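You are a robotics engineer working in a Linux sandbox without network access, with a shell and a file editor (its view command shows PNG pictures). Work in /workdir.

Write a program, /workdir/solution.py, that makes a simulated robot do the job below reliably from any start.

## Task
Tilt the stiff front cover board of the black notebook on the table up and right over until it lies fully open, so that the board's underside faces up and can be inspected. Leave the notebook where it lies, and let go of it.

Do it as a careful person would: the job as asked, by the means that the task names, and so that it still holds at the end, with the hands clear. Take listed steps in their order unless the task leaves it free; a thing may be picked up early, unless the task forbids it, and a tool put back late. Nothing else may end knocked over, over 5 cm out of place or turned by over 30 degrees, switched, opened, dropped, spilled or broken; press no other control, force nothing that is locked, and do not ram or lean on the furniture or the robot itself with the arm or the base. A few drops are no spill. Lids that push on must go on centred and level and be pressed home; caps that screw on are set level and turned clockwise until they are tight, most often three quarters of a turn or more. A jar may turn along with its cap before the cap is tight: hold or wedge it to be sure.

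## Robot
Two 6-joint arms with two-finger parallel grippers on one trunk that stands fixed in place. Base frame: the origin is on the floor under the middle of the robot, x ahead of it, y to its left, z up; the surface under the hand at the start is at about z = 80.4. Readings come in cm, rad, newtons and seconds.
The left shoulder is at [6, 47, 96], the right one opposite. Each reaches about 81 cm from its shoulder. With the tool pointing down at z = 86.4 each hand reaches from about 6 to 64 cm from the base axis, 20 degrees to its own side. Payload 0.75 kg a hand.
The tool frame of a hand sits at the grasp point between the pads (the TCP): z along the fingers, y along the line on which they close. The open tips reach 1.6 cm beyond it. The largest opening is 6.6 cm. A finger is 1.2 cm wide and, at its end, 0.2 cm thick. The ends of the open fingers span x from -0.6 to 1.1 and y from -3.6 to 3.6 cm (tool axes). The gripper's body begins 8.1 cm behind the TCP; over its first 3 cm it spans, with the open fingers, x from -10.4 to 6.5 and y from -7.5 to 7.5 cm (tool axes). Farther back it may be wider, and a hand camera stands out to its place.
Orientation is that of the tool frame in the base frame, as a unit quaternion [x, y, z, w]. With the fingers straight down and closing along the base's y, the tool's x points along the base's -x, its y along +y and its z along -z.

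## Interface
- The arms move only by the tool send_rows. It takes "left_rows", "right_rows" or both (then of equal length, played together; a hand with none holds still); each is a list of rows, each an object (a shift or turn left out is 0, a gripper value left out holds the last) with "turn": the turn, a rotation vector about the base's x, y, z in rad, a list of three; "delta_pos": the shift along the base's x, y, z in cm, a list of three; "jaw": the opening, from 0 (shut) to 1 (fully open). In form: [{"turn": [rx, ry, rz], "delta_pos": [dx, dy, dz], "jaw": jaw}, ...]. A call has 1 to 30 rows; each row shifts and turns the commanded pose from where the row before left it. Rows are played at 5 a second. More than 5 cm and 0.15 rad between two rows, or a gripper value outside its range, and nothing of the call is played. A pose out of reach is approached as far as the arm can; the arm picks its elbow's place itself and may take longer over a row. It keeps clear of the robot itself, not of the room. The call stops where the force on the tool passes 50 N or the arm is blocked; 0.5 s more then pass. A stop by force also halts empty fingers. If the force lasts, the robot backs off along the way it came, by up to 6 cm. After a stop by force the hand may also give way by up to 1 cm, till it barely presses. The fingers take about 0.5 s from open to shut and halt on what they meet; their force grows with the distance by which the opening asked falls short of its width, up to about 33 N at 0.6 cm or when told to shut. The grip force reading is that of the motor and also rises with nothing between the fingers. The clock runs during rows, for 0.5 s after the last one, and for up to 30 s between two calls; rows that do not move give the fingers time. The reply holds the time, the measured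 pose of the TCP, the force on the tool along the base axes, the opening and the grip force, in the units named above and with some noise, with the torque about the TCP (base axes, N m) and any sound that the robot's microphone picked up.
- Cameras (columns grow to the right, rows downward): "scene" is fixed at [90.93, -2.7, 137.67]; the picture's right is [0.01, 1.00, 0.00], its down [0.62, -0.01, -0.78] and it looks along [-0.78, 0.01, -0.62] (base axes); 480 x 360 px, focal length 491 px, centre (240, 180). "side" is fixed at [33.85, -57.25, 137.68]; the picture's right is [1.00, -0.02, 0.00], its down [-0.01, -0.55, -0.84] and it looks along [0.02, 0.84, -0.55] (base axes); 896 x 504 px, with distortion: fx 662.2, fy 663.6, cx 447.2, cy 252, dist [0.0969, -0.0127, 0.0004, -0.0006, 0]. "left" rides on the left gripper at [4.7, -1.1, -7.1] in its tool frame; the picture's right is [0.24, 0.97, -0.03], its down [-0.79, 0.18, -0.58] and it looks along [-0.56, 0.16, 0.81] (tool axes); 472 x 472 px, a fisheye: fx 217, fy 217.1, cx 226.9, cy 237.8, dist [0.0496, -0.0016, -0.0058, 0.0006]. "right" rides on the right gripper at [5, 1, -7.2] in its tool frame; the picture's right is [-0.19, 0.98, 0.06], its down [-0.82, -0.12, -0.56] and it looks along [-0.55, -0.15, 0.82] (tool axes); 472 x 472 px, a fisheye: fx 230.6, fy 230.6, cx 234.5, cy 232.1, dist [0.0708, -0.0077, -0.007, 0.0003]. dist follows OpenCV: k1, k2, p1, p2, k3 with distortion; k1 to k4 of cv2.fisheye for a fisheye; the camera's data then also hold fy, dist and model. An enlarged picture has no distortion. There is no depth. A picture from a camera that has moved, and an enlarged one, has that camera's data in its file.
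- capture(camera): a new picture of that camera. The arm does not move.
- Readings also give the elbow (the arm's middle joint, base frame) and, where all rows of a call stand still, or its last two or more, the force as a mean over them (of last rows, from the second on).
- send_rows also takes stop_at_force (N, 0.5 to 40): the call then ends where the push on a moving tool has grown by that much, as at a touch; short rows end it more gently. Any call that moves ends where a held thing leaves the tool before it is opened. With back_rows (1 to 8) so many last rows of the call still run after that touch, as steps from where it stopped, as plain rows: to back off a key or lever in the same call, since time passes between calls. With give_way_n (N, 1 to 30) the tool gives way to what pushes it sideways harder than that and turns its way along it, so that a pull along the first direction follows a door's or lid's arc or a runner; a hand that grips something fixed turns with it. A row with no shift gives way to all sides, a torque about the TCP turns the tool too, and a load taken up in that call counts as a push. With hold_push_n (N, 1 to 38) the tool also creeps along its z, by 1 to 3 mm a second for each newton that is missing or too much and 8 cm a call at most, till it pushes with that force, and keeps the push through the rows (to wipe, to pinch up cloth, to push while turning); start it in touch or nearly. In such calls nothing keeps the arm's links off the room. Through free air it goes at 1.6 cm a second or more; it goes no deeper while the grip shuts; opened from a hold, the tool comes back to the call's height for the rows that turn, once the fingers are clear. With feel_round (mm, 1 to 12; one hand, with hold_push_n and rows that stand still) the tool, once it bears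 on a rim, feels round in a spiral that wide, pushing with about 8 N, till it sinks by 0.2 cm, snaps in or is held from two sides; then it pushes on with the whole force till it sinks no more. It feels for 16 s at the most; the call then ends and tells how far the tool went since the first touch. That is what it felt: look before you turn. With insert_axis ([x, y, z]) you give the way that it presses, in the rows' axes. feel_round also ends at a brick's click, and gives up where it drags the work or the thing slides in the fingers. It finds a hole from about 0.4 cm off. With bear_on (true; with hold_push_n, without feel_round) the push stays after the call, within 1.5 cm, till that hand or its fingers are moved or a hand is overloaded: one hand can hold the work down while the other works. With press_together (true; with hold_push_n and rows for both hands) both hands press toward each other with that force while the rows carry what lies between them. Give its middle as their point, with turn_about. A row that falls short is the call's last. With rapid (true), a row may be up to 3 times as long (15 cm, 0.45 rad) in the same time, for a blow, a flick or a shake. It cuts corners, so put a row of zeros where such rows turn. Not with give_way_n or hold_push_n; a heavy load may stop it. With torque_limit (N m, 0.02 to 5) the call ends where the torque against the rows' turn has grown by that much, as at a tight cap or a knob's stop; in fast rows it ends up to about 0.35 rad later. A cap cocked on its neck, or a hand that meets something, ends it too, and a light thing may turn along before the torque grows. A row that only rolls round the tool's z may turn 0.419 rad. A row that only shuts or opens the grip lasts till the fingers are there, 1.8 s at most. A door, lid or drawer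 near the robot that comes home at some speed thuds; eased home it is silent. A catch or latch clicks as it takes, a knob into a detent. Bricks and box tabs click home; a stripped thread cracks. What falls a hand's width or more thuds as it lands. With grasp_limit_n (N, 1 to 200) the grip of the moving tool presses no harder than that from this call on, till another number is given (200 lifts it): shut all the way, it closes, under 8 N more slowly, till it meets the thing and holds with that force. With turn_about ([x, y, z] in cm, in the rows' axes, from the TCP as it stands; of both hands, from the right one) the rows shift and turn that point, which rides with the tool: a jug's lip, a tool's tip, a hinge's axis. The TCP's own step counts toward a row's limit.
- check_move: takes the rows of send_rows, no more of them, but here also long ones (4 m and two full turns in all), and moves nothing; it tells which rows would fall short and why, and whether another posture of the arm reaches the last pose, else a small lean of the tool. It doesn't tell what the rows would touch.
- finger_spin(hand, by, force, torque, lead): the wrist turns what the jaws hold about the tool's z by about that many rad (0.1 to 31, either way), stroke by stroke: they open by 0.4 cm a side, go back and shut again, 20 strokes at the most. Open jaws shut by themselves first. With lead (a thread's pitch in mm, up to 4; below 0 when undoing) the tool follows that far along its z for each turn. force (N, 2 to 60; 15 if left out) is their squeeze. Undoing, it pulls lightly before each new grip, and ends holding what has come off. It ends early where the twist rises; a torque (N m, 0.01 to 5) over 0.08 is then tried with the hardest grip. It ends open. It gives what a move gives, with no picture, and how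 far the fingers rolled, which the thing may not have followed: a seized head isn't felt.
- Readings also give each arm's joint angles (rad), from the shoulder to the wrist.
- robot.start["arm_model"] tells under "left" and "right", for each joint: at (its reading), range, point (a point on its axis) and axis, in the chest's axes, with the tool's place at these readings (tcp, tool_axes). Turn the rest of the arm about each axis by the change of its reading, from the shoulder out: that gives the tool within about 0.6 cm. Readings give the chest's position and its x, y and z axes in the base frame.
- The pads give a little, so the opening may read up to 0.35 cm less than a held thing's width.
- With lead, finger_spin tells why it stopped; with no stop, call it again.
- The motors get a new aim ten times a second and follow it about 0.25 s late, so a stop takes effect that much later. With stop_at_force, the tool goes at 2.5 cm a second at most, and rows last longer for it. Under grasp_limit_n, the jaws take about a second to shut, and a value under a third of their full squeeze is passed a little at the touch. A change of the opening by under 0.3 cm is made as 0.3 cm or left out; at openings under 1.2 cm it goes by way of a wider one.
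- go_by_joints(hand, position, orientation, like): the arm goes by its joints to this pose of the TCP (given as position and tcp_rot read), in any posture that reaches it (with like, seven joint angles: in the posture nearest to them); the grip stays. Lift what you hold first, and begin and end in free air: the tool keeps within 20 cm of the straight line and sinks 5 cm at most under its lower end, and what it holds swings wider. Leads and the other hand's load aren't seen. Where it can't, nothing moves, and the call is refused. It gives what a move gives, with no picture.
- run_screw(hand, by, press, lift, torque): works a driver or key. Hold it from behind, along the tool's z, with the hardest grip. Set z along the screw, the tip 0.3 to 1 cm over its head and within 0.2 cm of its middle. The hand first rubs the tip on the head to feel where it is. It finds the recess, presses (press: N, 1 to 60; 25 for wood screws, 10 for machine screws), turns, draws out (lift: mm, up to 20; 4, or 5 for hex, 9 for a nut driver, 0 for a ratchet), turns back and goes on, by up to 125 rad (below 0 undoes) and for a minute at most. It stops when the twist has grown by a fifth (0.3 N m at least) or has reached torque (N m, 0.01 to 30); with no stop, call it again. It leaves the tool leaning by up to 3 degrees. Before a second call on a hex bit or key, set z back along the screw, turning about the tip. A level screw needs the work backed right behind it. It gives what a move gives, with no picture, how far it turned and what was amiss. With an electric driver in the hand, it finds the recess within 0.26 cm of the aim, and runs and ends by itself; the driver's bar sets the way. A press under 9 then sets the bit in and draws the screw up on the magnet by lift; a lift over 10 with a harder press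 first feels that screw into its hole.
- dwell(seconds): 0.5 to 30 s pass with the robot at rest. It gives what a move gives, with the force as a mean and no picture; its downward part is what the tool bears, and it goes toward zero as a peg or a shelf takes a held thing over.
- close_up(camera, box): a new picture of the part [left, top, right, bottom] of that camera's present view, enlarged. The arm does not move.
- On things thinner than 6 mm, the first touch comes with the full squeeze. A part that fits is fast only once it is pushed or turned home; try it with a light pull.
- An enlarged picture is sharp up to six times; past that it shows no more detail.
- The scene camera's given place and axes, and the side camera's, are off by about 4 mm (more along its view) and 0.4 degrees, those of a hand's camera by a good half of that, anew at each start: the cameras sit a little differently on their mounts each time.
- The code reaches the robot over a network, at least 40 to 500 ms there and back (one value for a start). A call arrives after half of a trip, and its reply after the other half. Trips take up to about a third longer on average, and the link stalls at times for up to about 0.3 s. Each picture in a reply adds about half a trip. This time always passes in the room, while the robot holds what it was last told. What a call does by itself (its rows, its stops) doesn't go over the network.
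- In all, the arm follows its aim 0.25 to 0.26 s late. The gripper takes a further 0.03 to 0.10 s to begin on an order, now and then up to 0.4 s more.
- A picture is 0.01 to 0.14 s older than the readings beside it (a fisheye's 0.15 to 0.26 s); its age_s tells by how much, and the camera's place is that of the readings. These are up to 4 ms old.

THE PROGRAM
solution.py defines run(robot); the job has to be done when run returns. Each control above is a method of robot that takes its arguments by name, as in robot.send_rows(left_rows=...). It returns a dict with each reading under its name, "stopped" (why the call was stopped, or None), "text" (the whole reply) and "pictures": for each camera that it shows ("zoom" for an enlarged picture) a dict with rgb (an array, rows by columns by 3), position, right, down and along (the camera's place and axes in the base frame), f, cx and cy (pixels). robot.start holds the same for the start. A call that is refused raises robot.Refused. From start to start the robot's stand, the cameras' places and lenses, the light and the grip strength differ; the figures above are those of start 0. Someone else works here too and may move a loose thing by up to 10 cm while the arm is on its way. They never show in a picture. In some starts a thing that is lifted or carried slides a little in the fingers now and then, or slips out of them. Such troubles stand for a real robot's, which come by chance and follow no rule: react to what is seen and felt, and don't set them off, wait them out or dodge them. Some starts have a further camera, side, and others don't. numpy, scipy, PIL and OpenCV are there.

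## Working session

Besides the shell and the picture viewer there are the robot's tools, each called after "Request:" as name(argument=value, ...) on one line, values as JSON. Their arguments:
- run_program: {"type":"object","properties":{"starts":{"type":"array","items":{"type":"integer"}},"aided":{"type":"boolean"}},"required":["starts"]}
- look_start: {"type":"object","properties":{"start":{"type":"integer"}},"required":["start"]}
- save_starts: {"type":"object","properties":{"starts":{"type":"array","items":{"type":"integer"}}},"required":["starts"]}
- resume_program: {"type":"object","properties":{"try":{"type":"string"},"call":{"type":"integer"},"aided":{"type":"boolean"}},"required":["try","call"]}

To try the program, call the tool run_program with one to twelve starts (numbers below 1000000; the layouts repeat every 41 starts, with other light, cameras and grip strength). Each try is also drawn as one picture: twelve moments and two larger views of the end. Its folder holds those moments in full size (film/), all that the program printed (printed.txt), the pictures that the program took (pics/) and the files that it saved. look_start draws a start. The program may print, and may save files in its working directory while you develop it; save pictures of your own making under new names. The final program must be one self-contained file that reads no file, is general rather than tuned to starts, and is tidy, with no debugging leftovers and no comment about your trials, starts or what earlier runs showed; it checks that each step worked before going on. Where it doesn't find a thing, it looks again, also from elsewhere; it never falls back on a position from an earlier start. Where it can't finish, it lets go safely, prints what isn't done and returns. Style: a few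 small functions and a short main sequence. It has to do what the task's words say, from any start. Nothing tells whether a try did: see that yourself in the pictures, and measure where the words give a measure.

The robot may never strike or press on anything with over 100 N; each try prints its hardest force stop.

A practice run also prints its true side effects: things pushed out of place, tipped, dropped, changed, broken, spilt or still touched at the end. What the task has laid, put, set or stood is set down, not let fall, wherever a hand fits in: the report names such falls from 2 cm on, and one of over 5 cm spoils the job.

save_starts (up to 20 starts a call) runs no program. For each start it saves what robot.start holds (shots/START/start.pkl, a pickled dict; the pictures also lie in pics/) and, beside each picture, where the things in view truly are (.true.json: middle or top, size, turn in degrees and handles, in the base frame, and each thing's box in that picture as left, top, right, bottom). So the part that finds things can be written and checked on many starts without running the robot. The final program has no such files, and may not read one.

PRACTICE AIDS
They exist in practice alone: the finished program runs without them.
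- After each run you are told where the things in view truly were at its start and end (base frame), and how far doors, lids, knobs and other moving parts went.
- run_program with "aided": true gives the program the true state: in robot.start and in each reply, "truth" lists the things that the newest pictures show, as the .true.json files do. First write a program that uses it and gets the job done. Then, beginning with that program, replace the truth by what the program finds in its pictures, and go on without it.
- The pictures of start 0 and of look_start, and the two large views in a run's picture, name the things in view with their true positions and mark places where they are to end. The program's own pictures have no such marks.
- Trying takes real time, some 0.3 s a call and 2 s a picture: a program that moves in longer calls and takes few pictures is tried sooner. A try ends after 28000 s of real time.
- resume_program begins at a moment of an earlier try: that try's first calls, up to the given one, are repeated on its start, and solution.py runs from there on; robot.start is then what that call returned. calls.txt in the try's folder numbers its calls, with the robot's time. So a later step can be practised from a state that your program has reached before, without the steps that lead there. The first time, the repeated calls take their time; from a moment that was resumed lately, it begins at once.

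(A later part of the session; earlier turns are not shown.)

View /workdir/my/z.png

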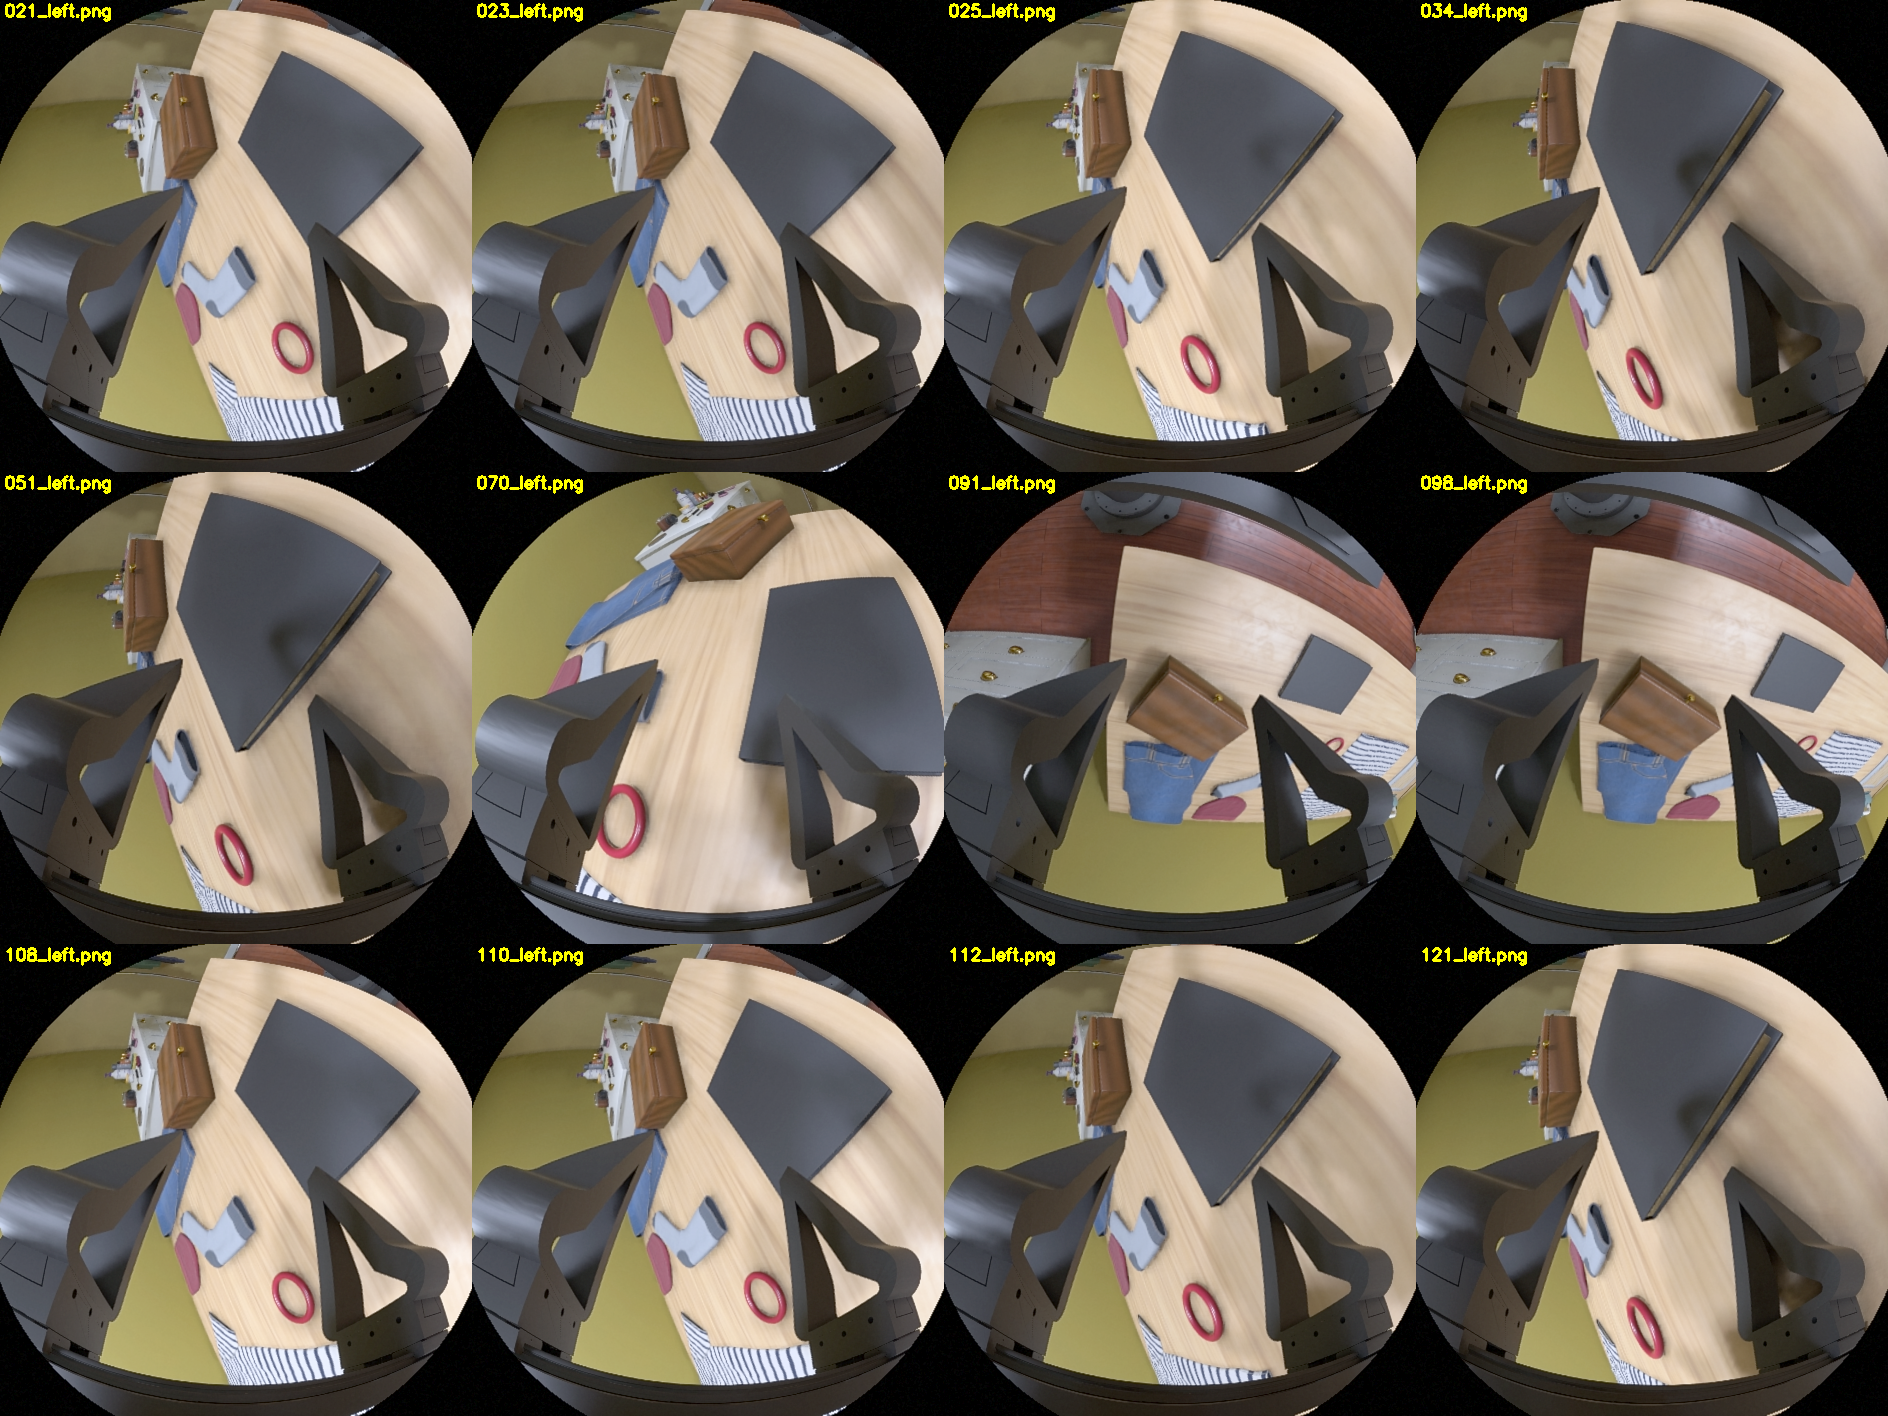

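```bash
cd /workdir && cat main.py
```

```text
"""Open the front cover of the black notebook.

One fingertip slips under the board where it overhangs the pages at a short edge.
The board then rides loosely between the fingers while the hand follows its arc,
so that the arm's errors don't drag the notebook. Lengths are in cm.
"""
import contextlib

import cv2
import numpy as np
from scipy.ndimage import map_coordinates
from scipy.optimize import least_squares
from scipy.spatial.transform import Rotation

UP = np.array([0.0, 0.0, 1.0])
FINGERS_DOWN = np.diag([-1.0, 1.0, -1.0])
HANDS = ("left", "right")
FULL_GAP = 6.6
TIP_X, TIP_Z, TIP_THICKNESS = 0.45, 1.6, 0.2
A5_WIDTH, A5_SHAPE = 15.3, 1.37  # first guess of the board's width and length per width
THICKNESS_PER_WIDTH = 0.085
PAST_UPRIGHT = 120  # degrees; from here on the cover's weight opens it
BODY = np.array([[x, side * y, z] for side in (1, -1) for x, y, z in (  # the gripper's outer corners
    (3, 7.5, -8.1), (-2, 7.5, -8.1), (0, 7, -11), (6.5, 2, -8), (-10.4, 2.5, -10), (-11, 2.5, -13), (0, 4, -16))])


class Setback(Exception):
    """A step did not work."""


def turn(vector):
    return Rotation.from_rotvec(vector).as_matrix()


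def turn_vector(matrix):
    return Rotation.from_matrix(matrix).as_rotvec()


def unit(v):
    return v / np.linalg.norm(v, axis=-1, keepdims=True)


def damped_solve(matrix, goal):
    return np.linalg.solve(matrix.T @ matrix + 1e-3 * np.eye(matrix.shape[1]), matrix.T @ goal)


class Book:
    """A notebook lying flat; `back` points to its spine."""

    def __init__(self, x, y, z, yaw, width, shape):
        self.values = np.array([x, y, z, yaw, width, shape])
        self.foot = self.values[:3]
        self.width, self.length, self.height = width, width * shape, width * THICKNESS_PER_WIDTH
        self.back = np.array([np.cos(yaw), np.sin(yaw), 0.0])
        self.along = np.cross(UP, self.back)

    def at(self, a, b, height=0.0):
        """Points given in half widths toward the spine and half lengths along it."""
        return (self.foot + np.multiply.outer(a, self.back) * self.width / 2
                + np.multiply.outer(b, self.along) * self.length / 2 + height * UP)

    def corners(self, height=0.0):
        return self.at([-1, 1, 1, -1], [-1, -1, 1, 1], height)

    def lies_like(self, other, within):
        return np.linalg.norm(self.foot - other.foot) < within and np.linalg.norm(self.back - other.back) < 0.05

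    def cover_axes(self, degrees):
        """The ways from the hinge along the cover and out of its face, when it is opened so far."""
        return np.array([-self.back, UP]) @ turn(np.radians(degrees) * self.along).T

    def on_cover(self, degrees, radius, b):
        """Points of the cover; radius is in widths from the hinge."""
        spoke = self.cover_axes(degrees)[0]
        return self.at(1, b, 0.85 * self.height) + np.multiply.outer(radius, spoke) * self.width


# ---------------------------------------------------------------- the arms

class Arm:
    """Kinematics and motion of one arm, with allowance for its joints' friction."""
    JOINTS = [0, 1, 3, 4, 5, 6]

    def __init__(self, robot, hand):
        model, chest = robot.start["arm_model"][hand], np.array(robot.start["chest position"])
        self.robot, self.hand = robot, hand
        self.axes, points, self.zero, self.limits = (
            np.array(model[key])[self.JOINTS] for key in ("axis", "point", "at", "range"))
        self.limits[[2, 4], 0] = 0.3, 0.1  # neither elbow nor wrist goes straight
        self.easy_range = self.limits + np.outer([0.12, 0.12, 0.3, 0.12, 0.15, 0.15], [1, -1])
        self.points = points + chest
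        self.tool = model["tcp"] + chest, np.array(model["tool_axes"]).T
        self.read(robot.start)
        self.aim = self.pose
        self.lags = np.zeros((2, 6))  # how far each joint trails its aim going down and up

    def read(self, reply):
        self.pose = (np.array(reply[self.hand + "_position"]),
                     Rotation.from_quat(reply[self.hand + "_tcp_rot"]).as_matrix())
        self.joints = np.array(reply[self.hand + "_joint angles"])[self.JOINTS]
        self.gap = reply[self.hand + "_grip_width"]
        self.force = np.array(reply[self.hand + "_wrist_force"])

    def forward(self, joints):
        """The tool's position, rotation and Jacobian at these joint angles."""
        rot, shift, points, axes = np.eye(3), np.zeros(3), [], []
        for axis, point, step in zip(self.axes, self.points, turn(self.axes * (joints - self.zero)[:, None])):
            points.append(rot @ point + shift)
            axes.append(rot @ axis)
            shift, rot = shift + rot @ (point - step @ point), rot @ step
        place = rot @ self.tool[0] + shift
        return place, rot @ self.tool[1], np.hstack([np.cross(axes, place - points), axes]).T

    def inverse(self, pose, joints):
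        """Joint angles near the given ones for the pose; at a joint's end its rotation gives way."""
        for _ in range(40):
            place, rot, jacobian = self.forward(joints)
            miss = np.r_[pose[0] - place, turn_vector(pose[1] @ rot.T)]
            step = damped_solve(jacobian, miss)
            free = np.clip(joints + step, *self.limits.T) != joints
            step = damped_solve(jacobian * free, miss)
            if np.abs(step).max() < 1e-6:
                break
            joints = np.clip(joints + step * min(1, 0.3 / np.abs(step).max()), *self.limits.T)
        return joints

    def joint_change(self, pose, unwind=False):
        """The change of the joints that leads from the measured pose to this one."""
        return self.inverse(pose, self.zero if unwind else self.joints) - self.inverse(self.pose, self.joints)

    def pose_after(self, change):
        (p0, r0, _), (p1, r1, _) = self.forward(self.joints), self.forward(self.joints + change)
        return self.pose[0] + p1 - p0, r1 @ r0.T @ self.pose[1]

    def send(self, aims, gap=None, stride=2.5):
        rows = []
        for place, rot in aims:
            shift, twist = place - self.aim[0], turn_vector(rot @ self.aim[1].T)
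            count = int(max(np.linalg.norm(shift) / stride, np.linalg.norm(twist) / 0.12)) + 1
            rows += [{"delta_pos": (shift / count).tolist(), "turn": (twist / count).tolist()}] * count
            self.aim = place, rot
        if gap is not None:
            jaws = np.clip(np.linspace(self.gap, gap, len(rows) + 1)[1:] / FULL_GAP, 0, 1)
            rows = [dict(row, jaw=float(jaw)) for row, jaw in zip(rows, jaws)]
        for first in range(0, len(rows), 30):
            reply = self.robot.send_rows(**{self.hand + "_rows": rows[first:first + 30]})
            self.read(reply)
            if reply["stopped"]:
                break
        if reply["stopped"] or np.linalg.norm(self.aim[0] - self.pose[0]) > 4.5:
            self.aim = self.pose
            raise Setback(f"the {self.hand} arm was held up")

    def travel(self, pose):
        """A long move through free air, with all joints turning evenly."""
        change = self.joint_change(pose, unwind=True)
        self.send([self.pose_after(change * part) for part in np.linspace(0, 1, 16)[1:]], FULL_GAP)
        self.lags[:] = self.joint_change(self.aim)

    def shift(self, offset, stride=1.0):
        self.send([(self.aim[0] + offset, self.aim[1])], stride=stride)

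    def step(self, *poses, gap=None, stride=0.6):
        """An exact move through the poses: each joint is aimed past its goal by as much as it has been trailing."""
        before, aims, done, lead = self.pose, [], np.zeros(6), self.joint_change(self.aim)
        for change in map(self.joint_change, poses):
            lead, old_lead = np.select([change < done - 5e-4, change > done + 5e-4], self.lags, lead), lead
            if np.abs(lead - old_lead).max() > 0.004:
                aims.append(self.pose_after(done + lead))
            aims.append(self.pose_after(change + lead))
            done = change
        self.send(aims, gap, stride)
        moved, lag = -self.joint_change(before), self.joint_change(self.aim)
        for known, way in zip(self.lags, (-1, 1)):
            known += (lag - known) * np.select([way * moved > 0.002, way * (lag - known) > 0], [0.5, 1.0])

    def settle(self, pose, within):
        for _ in range(10):
            self.step(pose)
            if np.abs(pose[0] - self.pose[0]).max() < within:
                return
        if np.abs(pose[0] - self.pose[0]).max() > 3 * within:
            raise Setback("the hand does not come to its place")

    def touch_down(self, depth, patience):
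        """Sink in short steps till the fingertip has stood still for so many of them."""
        stalls = 0
        for _ in range(int(depth / 0.3) + patience):
            height = self.pose[0][2]
            self.shift(-0.3 * UP)
            stalls = stalls + 1 if height - self.pose[0][2] < 0.13 else 0
            if stalls == patience:
                return
        raise Setback("the fingertip did not meet the table")

    def lift_off(self):
        """Rise in short steps till the fingertip is just free."""
        height = self.pose[0][2]
        while self.pose[0][2] < height + 0.3:
            self.shift(0.35 * UP)

    def rest(self, ahead=26.0, inward=17.0):
        """Go to a high pose, fingers down, given from the shoulder."""
        shoulder = self.points[1]
        self.travel((shoulder + [ahead, -inward * np.sign(shoulder[1]), 13.0], FINGERS_DOWN))


# ---------------------------------------------------------------- seeing

class View:
    """One picture with its camera model. A hand's camera needs its arm, to mask the fingers."""

    def __init__(self, picture, arm=None):
        self.rgb = cv2.GaussianBlur(np.float32(picture["rgb"]), (0, 0), 0.8)
        self.red, self.warmth = self.rgb[..., 0], self.rgb[..., 0] - self.rgb[..., 2]
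        warm = self.warmth >= min(np.percentile(self.warmth, 90), 25)
        self.wood = np.median(self.rgb[warm & (self.red >= np.percentile(self.red[warm], 60))], axis=0)
        self.eye = np.array(picture["position"], float)
        self.axes = np.array([picture["right"], picture["down"], picture["along"]], float)
        self.centre = np.array([picture["cx"], picture["cy"]]) - 0.5
        self.focal = np.array([picture["f"], picture.get("fy", picture["f"])])
        self.angles, self.radii = self.lens(picture)
        self.arm, self.pivot = arm, arm.pose[0] if arm else self.eye
        self.hidden = np.zeros(self.red.shape, np.uint8)
        if arm:
            self.mask_fingers()

    @staticmethod
    def lens(picture):
        """A table of a ray's angle off the axis against its radius in the picture."""
        k = picture.get("dist", np.zeros(5))
        if picture.get("model") == "fisheye":
            t = np.linspace(0, 1.6, 800)
            return t, t * (1 + k[0] * t**2 + k[1] * t**4 + k[2] * t**6 + k[3] * t**8)
        t = np.linspace(0, 1.3, 800)
        return np.arctan(t), np.maximum.accumulate(t * (1 + k[0] * t**2 + k[1] * t**4 + k[4] * t**6))

    def mask_fingers(self):
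        place, rot = self.arm.pose
        tip = [[x, self.arm.gap / 2 + y, 2.0] for x in (-0.5, 1.4) for y in (-0.3, 0.5)]
        root = [[x, self.arm.gap / 2 + y, -6.0] for x in (-2.3, 3.8) for y in (-0.3, 2.6)]
        for side in (-1, 1):
            finger = np.linspace(tip, root, 8).reshape(-1, 3) * [1, side, 1]
            cv2.fillConvexPoly(self.hidden, cv2.convexHull(np.int32(self.project(finger @ rot.T + place))), 1)

    def project(self, points):
        d = (points - self.eye) @ self.axes.T
        off = np.linalg.norm(d[..., :2], axis=-1, keepdims=True) + 1e-9
        radius = np.interp(np.arctan2(off, d[..., 2:]), self.angles, self.radii)
        return self.centre + self.focal * d[..., :2] / off * radius

    def rays(self, pixels):
        d = (pixels - self.centre) / self.focal
        off = np.linalg.norm(d, axis=-1, keepdims=True) + 1e-9
        angle = np.interp(off, self.radii, self.angles)
        return np.concatenate([d / off * np.sin(angle), np.cos(angle)], -1) @ self.axes

    def shows_table(self, points):
        pixels = self.project(points)
        return ((sample(self.rgb[..., 1], pixels) > 0.65 * self.wood[1])
                & (sample(self.warmth, pixels) > 0.5 * (self.wood[0] - self.wood[2])))

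    def darkness(self, points):
        """1 where a large dark thing shows at the points, give or take the camera's error; -1 where none; 0 unseen."""
        def disc(angle):
            return cv2.getStructuringElement(cv2.MORPH_ELLIPSE, (2 * int(angle * self.focal[0]) + 1,) * 2)

        rays = self.rays(np.indices(self.red.shape).T.swapaxes(0, 1)[..., ::-1])
        seen = (self.hidden == 0) & (rays @ self.axes[2] > 0.55)
        dark = cv2.morphologyEx(np.uint8(seen & (self.rgb[..., 1] < 0.45 * self.wood[1])), cv2.MORPH_OPEN, disc(0.012))
        dark = cv2.dilate(dark, disc(0.08 if self.arm else 0.025))
        return np.round(sample(seen * (2.0 * dark - 1), self.project(points)))

    def correct(self, skew):
        """Turn the camera about the tool, as the hand truly stands."""
        self.eye, self.axes = self.pivot + skew @ (self.eye - self.pivot), self.axes @ skew.T
        return self


def look(robot, camera, arm=None):
    return View(robot.capture(camera=camera)["pictures"][camera], arm)


def sample(image, pixels, outside=0):
    return map_coordinates(image, [pixels[..., 1], pixels[..., 0]], order=1, cval=outside)


def dark_outlines(view):
    """For each dark, colourless patch, the pixels at which it borders on the bright table."""
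    dark = (view.warmth < 0.4 * (view.wood[0] - view.wood[2])) & (view.red < 0.75 * view.wood[0])
    dark = cv2.morphologyEx(np.uint8(dark & (view.hidden == 0)), cv2.MORPH_CLOSE, np.ones((5, 5), np.uint8))
    dark = cv2.morphologyEx(dark, cv2.MORPH_OPEN, np.ones((3, 3), np.uint8))
    _, labels, stats, _ = cv2.connectedComponentsWithStats(dark, connectivity=4)
    for label in np.flatnonzero(stats[1:, cv2.CC_STAT_AREA] > 0.004 * dark.size) + 1:
        colour = np.median(view.rgb[labels == label], axis=0)
        if np.ptp(colour) > 0.3 * colour.max() + 8:
            continue
        contours, _ = cv2.findContours(np.uint8(labels == label), cv2.RETR_EXTERNAL, cv2.CHAIN_APPROX_NONE)
        border = np.float64(contours[0][:, 0])
        out = unit(np.roll(border, -4, 0) - np.roll(border, 4, 0) + 1e-6)[:, ::-1] * [-1, 1]
        steps = np.arange(-4, 4.01, 0.25)
        profile = sample(view.red, border[:, None] + steps[:, None] * out[:, None])
        slope = profile[:, 4:] - profile[:, :-4]
        edge = border + steps[2:-2][slope.argmax(1), None] * out
        good = (profile[:, -1] > 0.4 * view.wood[0]) & (slope.max(1) > 0.04 * view.wood[0])
        good &= sample(view.hidden, edge + 2 * out) == 0
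        if good.sum() > 80:
            yield edge[good]


def misfit(book, eye, rays):
    """The angle by which each ray passes outside each of the closed book's four sides."""
< truncated lines 314-363 >
...o."""
    sightings = [(view, *seen) for view in views if (seen := sight(view))]
    best, best_score = None, 1.0
    for scale in np.arange(0.7, 1.4, 0.01):
        feet = np.array([view.eye + scale * (book.foot - view.eye) for view, book, _ in sightings])
        for foot, (_, book, _) in zip(feet, sightings):
            votes = np.maximum(0, 1 - (np.linalg.norm(feet - foot, axis=1) / 6)**2)
            if votes.sum() > best_score:
                agreed = [(view, rays) for (view, _, rays), vote in zip(sightings, votes) if vote]
                best = agreed, Book(*foot, book.values[3], scale * book.width, book.values[5])
                best_score = votes.sum()
    return fit(*best)[0] if best else None


def edge_offset(view, book, side):
    """How far out the board's short edge truly lies, told by the pages under it, as shadows widen the outline."""
    away = np.arange(-1.4, 0.4, 0.02)
    edge = book.on_cover(0, np.linspace(0.3, 0.9, 40), side)
    pixels = view.project(edge[:, None] + away[:, None] * side * book.along)
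    warmth = np.ma.median(np.ma.masked_where(sample(view.hidden, pixels), sample(view.warmth, pixels)), axis=0)
    pages = np.flatnonzero(warmth > warmth[:10].mean() + 0.07 * view.wood[0])
    return away[pages[0]] if len(pages) else 0.0


def page_contrast(view, book, degrees):
    """How much brighter the top page's place is than the cover's, if that stood so far open."""
    radius, b = np.meshgrid(np.linspace(0, 1, 30), np.linspace(-1, 1, 40))
    page, cover = (view.project(book.on_cover(angle, radius, b)) for angle in (0, degrees))
    covered = cv2.fillConvexPoly(view.hidden.copy(), cv2.convexHull(np.int32(cover).reshape(-1, 2)), 1)
    page, cover = (sample(view.rgb[..., 2], pixels[sample(mask, pixels, 1) == 0])
                   for pixels, mask in ((page, covered), (cover, view.hidden)))
    return np.percentile(page, 60) / (np.median(cover) + 1) if min(len(page), len(cover)) > 15 else 0.0


def look_round(robot, arms):
    return [look(robot, camera, arms.get(camera)) for camera in robot.start["pictures"]]


def find_notebook(robot, arms):
    """Look with all cameras, moving the hands elsewhere till two views agree."""
    views = []
    for lookout in (None, (32, 33), (32, 5), (28, -14), (22, 33), (14, 36)):
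        if lookout:
            for arm in arms.values():
                arm.rest(*lookout)
        views = [view for view in views if view.arm] + look_round(robot, arms)
        book = triangulate(views)
        if book:
            return book, views
    raise Setback("the closed notebook is not to be seen")


# ---------------------------------------------------------------- the hand's way

class Swing:
    """The poses in which one arm carries the cover by one short edge (side = 1 or -1)."""
    KNOTS = np.linspace(0, 172, 13)

    def __init__(self, arm, book, side, radius, slant):
        self.arm, self.book, self.side, self.slant = arm, book, side, slant
        self.skew = np.eye(3)  # the hand's true turn against its readings
        self.tip_error = np.zeros(3)
        self.reached = 0
        self.plan(radius)

    @property
    def out(self):
        return self.side * self.book.along

    @staticmethod
    def lean(degrees):
        """The fingers' slope against the board. Above 0 the tip bears on its face and slides easily."""
        return np.tan(np.radians(np.interp(degrees, [0, 28, 90, 125, 172], [-24, 6, 8, 14, 40])))

    def best_rotation(self, degrees):
        """Fingers pointing in over the edge, with the edge lying flat across a pad."""
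        spoke, normal = self.book.cover_axes(degrees)
        slant = np.radians(np.interp(degrees, [0, 28, 90, 130, 172], [self.slant, self.slant + 15, 35, 32, 7]))
        z = unit(self.lean(degrees) * normal - np.cos(slant) * self.out - np.sin(slant) * spoke)
        y = unit(np.cross(z, spoke))
        return np.column_stack([np.cross(y, z), y, z])

    def grip(self, degrees):
        """The opening, and the edge's place in it as the board rests on one finger or, past upright, the other."""
        gap = np.interp(degrees, [45, 80, 112, 144], [FULL_GAP, 2.8, 2.8, FULL_GAP])
        depth = np.interp(degrees, [0, 28, 60], [0.45, 1.6, 3.2])
        first = gap / 2 - depth * max(self.lean(degrees), 0)
        return gap, np.array([TIP_X, self.side * np.interp(degrees, [90, 112], [first, -gap / 2]), TIP_Z - depth])

    def plan(self, radius):
        """Depart from the best rotation and radius, smoothly, as far as the joints and the table demand."""
        def residuals(x, degrees, twist_before):
            place, rot, _ = self.arm.forward(x[:6])
            miss = place + rot @ self.grip(degrees)[1] - self.book.on_cover(degrees, x[6], self.side)
            twist, normal = turn_vector(rot @ self.best_rotation(degrees).T), self.book.cover_axes(degrees)[1]
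            room = (BODY @ rot.T + place - self.book.foot)[:, 2] - np.interp(degrees, [0, 60], [0.7, 2.5])
            return np.r_[twist, np.cross(twist, normal) * np.interp(degrees, [0, 120], [10, 3]), 10 * miss,
                         3 * np.minimum(room, 0), 4 * (x[6] - np.interp(degrees, [50, 115], [radius, 0.5])),
                         [2 * (twist - earlier) for earlier in twist_before].pop() if twist_before else []]

        bounds = np.r_[self.arm.easy_range, [[0.35, 0.8]]].T
        above = self.arm.inverse((self.book.at(-1, self.side, 10), FINGERS_DOWN), self.arm.zero)
        x, strains, self.departures = np.clip(np.r_[above, radius], *bounds), np.zeros(13), np.zeros((13, 4))
        for degrees in self.KNOTS[::2]:
            x = least_squares(residuals, x, bounds=bounds, args=(degrees, []), max_nfev=100, ftol=1e-4).x
        for k in range(12, -1, -1):
            result = least_squares(residuals, x, bounds=bounds, args=(self.KNOTS[k], list(self.departures[k + 1:k + 2, :3])), max_nfev=100, ftol=1e-4)
            x, strains[k], self.departures[k] = result.x, np.linalg.norm(result.fun), (*result.fun[:3], result.x[6])
        self.strain, self.reach = strains.max(), self.KNOTS[np.maximum.accumulate(strains) < 4].max(initial=0)

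    def planned(self, degrees):
        *twist, radius = (np.interp(degrees, self.KNOTS, column) for column in np.transpose(self.departures))
        return turn(twist) @ self.best_rotation(degrees), radius

    def placing(self, tool_point, point, rot):
        return point - rot @ (tool_point + self.tip_error), self.skew.T @ rot

    def beside(self, away, height):
        """The lower fingertip so far out from the closed book's edge and over the table.

        The hand tips up over the last centimetre, so that no joint has to turn back as the lift begins.
        """
        rot, radius = self.planned(0)
        lifting = turn_vector(self.planned(14)[0] @ rot.T)
        lifting -= self.out * (lifting @ self.out)
        rot = turn(-lifting * np.interp(away, [-0.45, 0.7, 1.2], [0, 0.8, 0.3])) @ rot
        point = self.book.at(1 - 2 * radius, self.side, height) + away * self.out
        return self.placing([TIP_X, self.side * FULL_GAP / 2, TIP_Z], point, rot)

    def carrying(self, degrees):
        """The pose that holds the cover so far open."""
        rot, radius = self.planned(degrees)
        return self.placing(self.grip(degrees)[1], self.book.on_cover(degrees, radius, self.side), rot)

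    def move(self, *angles):
        """Carry the cover through these angles without a halt."""
        self.reached = angles[-1]
        self.arm.step(*map(self.carrying, angles), gap=self.grip(self.reached)[0])

    def way(self):
        poses = [self.beside(3, 12), self.beside(1.2, 0)]
        poses += [self.carrying(degrees) for degrees in self.KNOTS if degrees <= self.reach]
        return poses + [(poses[-1][0] + 4 * self.out, poses[-1][1])]

    def crowding(self, views):
        """The share of the gripper's low parts along the way that all cameras see in front of something bulky."""
        points = np.concatenate([1.3 * BODY @ rot.T + place for place, rot in self.way()])
        feet = points * [1, 1, 0] + self.book.foot * UP
        votes = np.concatenate([view.darkness(np.array([points, feet])) for view in views])
        return np.mean((votes.min(0) >= 0) & (votes.max(0) > 0) & (points[:, 2] < feet[:, 2] + 12))

    def clear_of_robot(self):
        arm, poses = self.arm, self.way()[:-1]
        poses[1] = poses[1][0] - [2.5, 0, 0], poses[1][1]
        poses.insert(0, arm.pose_after(arm.joint_change(poses[0]) / 2))
        rows = [{"delta_pos": (b[0] - a[0]).tolist(), "turn": turn_vector(b[1] @ a[1].T).tolist()}
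                for a, b in zip([arm.aim] + poses, poses)]
        return "fall short" not in arm.robot.check_move(**{arm.hand + "_rows": rows})["text"]


def plan_swing(arms, book, views):
    """Of both arms and both short edges, the way with most room and least strain that leads past upright."""
    swings = [Swing(arm, book, side, 0.7, 0) for arm in arms.values() for side in (1, -1)]
    crowding = {swing: swing.crowding(views) for swing in swings if swing.reach > PAST_UPRIGHT}
    roomy = [swing for swing in crowding if crowding[swing] < 0.12]
    for first in sorted(roomy, key=lambda swing: min(swing.strain, 6) + 200 * crowding[swing]):
        for radius, slant in ((0.7, 0), (0.55, 0), (0.55, -20), (0.4, -20)):
            swing = Swing(first.arm, book, first.side, radius, slant)
            if swing.reach > PAST_UPRIGHT and swing.clear_of_robot():
                return swing
    raise Setback("neither hand has a free way to turn the cover")


# ---------------------------------------------------------------- the steps

def take_aim(robot, swing, shift=1.5, twist=0.05):
    """Place the book against the hand by the hand's own camera; gives the corrected view."""
    view = look(robot, swing.arm.hand, swing.arm)
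    seen = sight(view)
    if seen is None:
        raise Setback("the hand's camera does not show the notebook")
    book, [(skew, _)] = fit([(view, seen[1])], swing.book, slack=(50, 50, 50, 0.005, 0.01, 0.01))
    if not book.lies_like(swing.book, shift) or np.linalg.norm(turn_vector(skew @ swing.skew.T)) > twist:
        raise Setback("the notebook is not where it was seen")
    swing.book, swing.skew = book, skew
    return view.correct(skew)


def gauge_fingertip(swing, view):
    """With the tip on the table, its true place is where the ray to it meets the table."""
    place, rot = swing.arm.pose[0], swing.skew @ swing.arm.pose[1]
    tip = np.array([TIP_X, swing.side * FULL_GAP / 2, TIP_Z])
    z, x = np.meshgrid(np.arange(-1.3, 1.3, 0.03), np.linspace(-0.2, 0.2, 5))
    strip = (tip + np.stack([x, 0 * x, z], -1)) @ rot.T + place
    profile = sample(view.red, view.project(strip)).min(0)
    ray = strip[2, np.argmax(profile[4:] - profile[:-4]) + 2] - view.eye
    point = view.eye + ray * (swing.book.foot[2] + TIP_THICKNESS - view.eye[2]) / ray[2]
    swing.tip_error = (point - place) @ rot - tip
    if np.linalg.norm(swing.tip_error) > 1.5:
        raise Setback("the hand came to rest on something other than the table")


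def approach(robot, arms, swing):
    """Feel for the table beside the edge with the fingertip, looking again on the way down."""
    arm = swing.arm
    arm.travel(swing.beside(3, 12))
    book = triangulate(look_round(robot, arms))
    if book and not book.lies_like(swing.book, 4.5):
        raise Setback("the notebook is not where it was seen")
    take_aim(robot, swing, shift=4.5, twist=0.2)
    arm.step(swing.beside(2.5, 4), stride=2)
    take_aim(robot, swing)
    arm.step(swing.beside(2, 1.2))
    arm.touch_down(3.0, patience=2)
    gauge_fingertip(swing, take_aim(robot, swing))
    arm.lift_off()


def catch_cover(robot, swing, deeper):
    """Slip the fingertip between the two boards and scoop the upper one up."""
    arm, height = swing.arm, 0.55 * swing.book.height
    arm.settle(swing.beside(1.2, height), 0.2)
    view = take_aim(robot, swing)
    swing.book.foot += (edge_offset(view, swing.book, swing.side) - deeper) * swing.out
    arm.settle(swing.beside(0.7, height), 0.2)
    for away in (0.45, 0.2, -0.05, -0.3):
        arm.step(swing.beside(away, height))
    swing.move(*range(29))


def carry(robot, swing, angles):
    """Move the cover to each of these angles and see that it has come along."""
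    for degrees in angles:
        swing.move(degrees)
    view = look(robot, swing.arm.hand, swing.arm).correct(swing.skew)
    if page_contrast(view, swing.book, swing.reached) < 1.5:
        raise Setback("the cover did not come along with the fingers")


def lay_down(swing):
    """Bring the fingertip down to the table, from where the board can slide off it."""
    swing.move(min(swing.reach, 166))
    swing.arm.touch_down(5.0, patience=4)
    swing.arm.lift_off()


def let_go(swing):
    """Draw the fingers out and away; a cover that would fall shut is first taken back down."""
    arm = swing.arm
    with contextlib.suppress(Setback):
        for degrees in range(6, swing.reached, 8)[::-1] if swing.reached < PAST_UPRIGHT else ():
            swing.move(degrees)
    place, rot = arm.pose
    for away, rise in ((0.7, 0.1), (1.4, 0.2), (2.1, 0.2), (3, 0.2), (4, 0.5), (4, 4)):
        with contextlib.suppress(Setback):
            arm.step((place + away * swing.out + rise * UP, rot), gap=FULL_GAP, stride=0.3 + rise / 4)
    arm.rest()


def turn_cover(robot, arms, swing, deeper):
    try:
        approach(robot, arms, swing)
        catch_cover(robot, swing, deeper)
        carry(robot, swing, range(32, 49, 4))
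        carry(robot, swing, [degrees for degrees in range(56, 161, 8) if degrees <= swing.reach])
        if swing.reached > 150:
            lay_down(swing)
    except Setback as trouble:
        print(f"Setback: {trouble}.")
    finally:
        let_go(swing)


def lies_open(views, book):
    """Whether some camera sees the top page; no fixed one may then see table where the cover belongs."""
    if max(page_contrast(view, book, 180) for view in views) < 1.5:
        return False
    cover = book.on_cover(180, *np.meshgrid(np.linspace(0.3, 0.8, 8), np.linspace(-0.6, 0.6, 8)))
    if any(view.shows_table(cover).mean() > 0.3 for view in views if not view.arm):
        raise Setback("it is off the pages but does not lie flat")
    return True


def run(robot):
    arms = {hand: Arm(robot, hand) for hand in HANDS}
    try:
        for deeper in (0.0, 0.1, 0.25, 0.4, 0.2):
            book, views = find_notebook(robot, arms)
            for arm in arms.values():
                arm.rest()
            swing = plan_swing(arms, book, views + look_round(robot, arms))
            turn_cover(robot, arms, swing, deeper)
            if swing.reached > 80 and lies_open(look_round(robot, arms), swing.book):
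                print("The cover lies fully open.")
                return
        print("Not done: the cover still lies shut.")
    except (Setback, robot.Refused) as trouble:
        print(f"Not done: the cover is not laid fully open, as {trouble}.")
```

```bash
cd /workdir && cat dbg.py && cat ed.py && cat mv.py && cat mv2.py && cat t13.py && cat t5.py && ls runs | tail -40
```

```text
# ---- development wrapper
np.set_printoptions(precision=2, suppress=True, linewidth=190)
_LOG = open('log.txt', 'w')
def _p(*a): print(*a, file=_LOG, flush=True)
class _R:
    def __init__(s, r): s.r = r; s.start = r.start; s.Refused = r.Refused; s.last = r.start
    def __getattr__(s, n):
        def f(**k):
            out = getattr(s.r, n)(**k)
            if n == 'send_rows':
                s.last = out
                if 'sound' in out['text'] or 'short' in out['text'] or out['stopped']: _p('TEXT', out['stopped'], [l for l in out['text'].split('\n') if not l.startswith(('left_', 'right_', 'chest', 'time'))])
            if n == 'check_move': _p('check', out['text'])
            return out
        return f
_tag = ['']
def _wrap(owner, name, after):
    f = owner[name] if isinstance(owner, dict) else getattr(owner, name)
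    def g(*a, **k):
        out = f(*a, **k); after(out, *a, **k); return out
    owner.__setitem__(name, g) if isinstance(owner, dict) else setattr(owner, name, g)
def _tr(arm):
    T = {t['name']: t for t in arm.robot.last.get('truth', [])}
    c = T.get('notebook cover', {}); return f"| {c.get('now')} {c.get('pivot')} {T.get('notebook', {}).get('yaw')}"
_wrap(Swing, 'carrying', lambda o, s, d: _tag.__setitem__(0, f'deg{d}'))
_wrap(Swing, 'beside', lambda o, s, a, h: _tag.__setitem__(0, f'bes{a},{h:.1f}'))
_wrap(Arm, 'step', lambda o, a, *P, **k: _p(a.robot.last['time_s'], 'step', _tag[0], 'err', a.pose[0] - P[-1][0], 'gap', a.gap, 'F', a.force, _tr(a), 'J', a.joints.round(3).tolist(), 'lag', (1000*a.joint_change(a.aim)).round().astype(int).tolist()))
_wrap(Arm, 'shift', lambda o, a, *r, **k: _p(a.robot.last['time_s'], 'shift', a.pose[0], 'gap', a.gap, 'F', a.force, _tr(a)))
_wrap(Arm, 'travel', lambda o, a, pose: _p(a.robot.last['time_s'], 'travel', a.hand, pose[0], 'err', a.pose[0] - pose[0], a.joints, _tr(a)))
_wrap(globals(), 'find_notebook', lambda o, *a: _p('found', o[0].values))
_wrap(globals(), 'plan_swing', lambda o, *a: _p('plan', o.arm.hand, o.side, round(o.strain,2), o.slant, np.array(o.departures)[:,3]))
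_wrap(globals(), 'take_aim', lambda o, r, s, *a, **k: _p('aim', s.book.values.round(3).tolist(), np.degrees(turn_vector(s.skew)).round(2).tolist()))
_wrap(globals(), 'gauge_fingertip', lambda o, s, v: _p('tip', s.tip_error))
_wrap(globals(), 'edge_offset', lambda o, *a: _p('edge', round(o, 2)))
_wrap(globals(), 'triangulate', lambda o, *a: _p('tri', o and o.values))
_wrap(globals(), 'page_contrast', lambda o, v, b, d: _p('contrast', d, round(o, 2)))
_wrap(Swing, 'crowding', lambda o, s, v: _p('cand', s.arm.hand, s.side, round(s.strain, 2), round(o, 3)))
Setback.__init__ = lambda s, m: _p('SETBACK', m)
_run = run
def run(robot): _run(_R(robot))
class Ed:
    def __init__(s,f='main.py'): s.f=f; s.s=open(f).read()
    def rep(s,a,b):
        assert s.s.count(a)==1,(s.s.count(a),a); s.s=s.s.replace(a,b)
    def between(s,a,b,new):
        i=s.s.index(a); j=s.s.index(b,i) if b else len(s.s); s.s=s.s[:i]+new+s.s[j:]
    def save(s):
        open(s.f,'w').write(s.s); open('solution.py','w').write(open('main.py').read()+open('dbg.py').read())
import sys,re,glob
for d in sorted(glob.glob('runs/'+sys.argv[1]+'*')):
    print('==',d);last=None;out=[]
    for l in open(d+'/log.txt'):
        if l.startswith(('TEXT','SETBACK')): out.append('\n'+l.strip()[:250]+'\n')
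        if l.startswith(('plan','tip','edge','contrast')): out.append(l.strip()[:28].replace('contrast ','c')+';')
        m=re.search(r'\| (\S+) \[(.*?)\] (\S+)',l)
        if m:
            p=eval(m[2])
            if last is None: p0=last=p
            if abs(p[0]-last[0])+abs(p[1]-last[1])>0.15:
                w=l.split();out.append(f"{w[2] if w[1]=='step' else w[1]}({m[1]}):{p[0]-p0[0]:.1f},{p[1]-p0[1]:.1f}");last=p
    print(' '.join(out))
import sys,re,glob
for d in sorted(glob.glob('runs/'+sys.argv[1]+'*')):
    out=[];on=False
    for l in open(d+'/log.txt'):
        m=re.search(r'\| (\S+) \[',l)
        if not m: continue
        w=l.split()
        if w[2] in('deg2','deg4','deg8','deg28','deg88','deg104','deg112','deg120','deg144','deg160'): out.append(f'{w[2][3:]}:{float(m[1]):.0f}');on=w[2]=='deg160'
        elif on: out.append(('s' if w[1]=='shift' else '')+f'{float(m[1]):.0f}')
    print(d[9:],' '.join(out))
from t5 import *
np.set_printoptions(precision=3)
for s in map(int,sys.argv[1:]):
    arms,book,views=setup(s);w=Swing(arms['left'],book,1,.7,0);a=w.arm;h=.55*book.height;j=a.inverse(w.beside(3,12),a.zero)
    print(s)
    for n,p in [(f'b{x}',w.beside(x,h)) for x in(.7,.45,.2,-.05,-.3)]+[(d,w.carrying(d)) for d in(0,1,2,6,10,14,18,22,28)]:
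        k=a.inverse(p,j);tip=p[0]+p[1]@[TIP_X,3.3,TIP_Z]-book.at(0,1);print('  ',n,'out %.2f up %.2f'%(tip@w.out,tip[2]),((k-j)*1000).round().astype(int),'room %.1f'%(BODY@p[1].T+p[0]-book.foot)[:,2].min());j=k
from main import *
from geo import load,tbook
from tr import truth
import sys,time
np.set_printoptions(precision=2,suppress=True,linewidth=180)
class R:
    def check_move(s,**k): return {'text':''}
def setup(s,shift=(0,0,0)):
    r=R(); r.start=load(s); T=truth(s); b=tbook(T)
    book=Book(b[0]+shift[0],b[1]+shift[1],T['notebook']['foot_top_z'][0],b[3]+shift[2],b[4],b[5]/b[4])
    arms={h:Arm(r,h) for h in HANDS}
    views=[View(p,arms.get(c)) for c,p in r.start['pictures'].items()]
    for a in arms.values():
        sh=a.points[1]; a.pose=(sh + [26, -17 * np.sign(sh[1]), 13.0], np.diag([-1.0, 1.0, -1.0])); a.joints=a.inverse(a.pose,a.zero);a.aim=a.pose
    return arms,book,views
def detail(sw):
    j=sw.arm.joints
    for d,dep in zip(sw.KNOTS,sw.departures):
        p,r=sw.carrying(d);k=sw.arm.joints=sw.arm.inverse((p,r),sw.arm.joints);sp,n=sw.book.cover_axes(d)
        print('   ',d,'rad %.2f'%dep[3],'dip %.0f slant %.0f obl %.0f twist %.0f'%tuple(np.degrees([np.arcsin(-r[2,2]),np.arctan2(r[:,2]@sw.book.back,-r[:,2]@sw.out),np.arcsin(r[:,2]@n),np.arcsin(r[:,1]@sp)])),'room %.1f'%(BODY@r.T+p-sw.book.foot)[:,2].min(),k)
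if __name__=='__main__':
  for s in map(int,sys.argv[1:]) if len(sys.argv)>1 else range(41):
    arms,book,views=setup(s);t=time.time()
    S=[Swing(a,book,side,.7,0) for a in arms.values() for side in(1,-1)]
    print(s,book.values,' | '.join('%s%+d %.1f %.3f'%(w.arm.hand[0],w.side,w.strain,w.crowding(views)) for w in S),'t %.1f'%(time.time()-t))
    if len(sys.argv)>1: detail(S[0])
014_start6
014_start8
014_start9
015_start1
016_start10
016_start11
016_start13
016_start14
016_start15
016_start16
016_start17
016_start2
016_start5
016_start7
016_start8
016_start9
017_start2027
017_start2028
017_start2029
017_start2030
017_start2032
017_start2033
017_start2034
017_start2036
017_start2037
017_start2038
017_start2039
017_start2040
018_start166
018_start34
018_start37
018_start39
018_start42
018_start43
018_start48
018_start54
019_start37
019_start43
020_start37
020_start43
```

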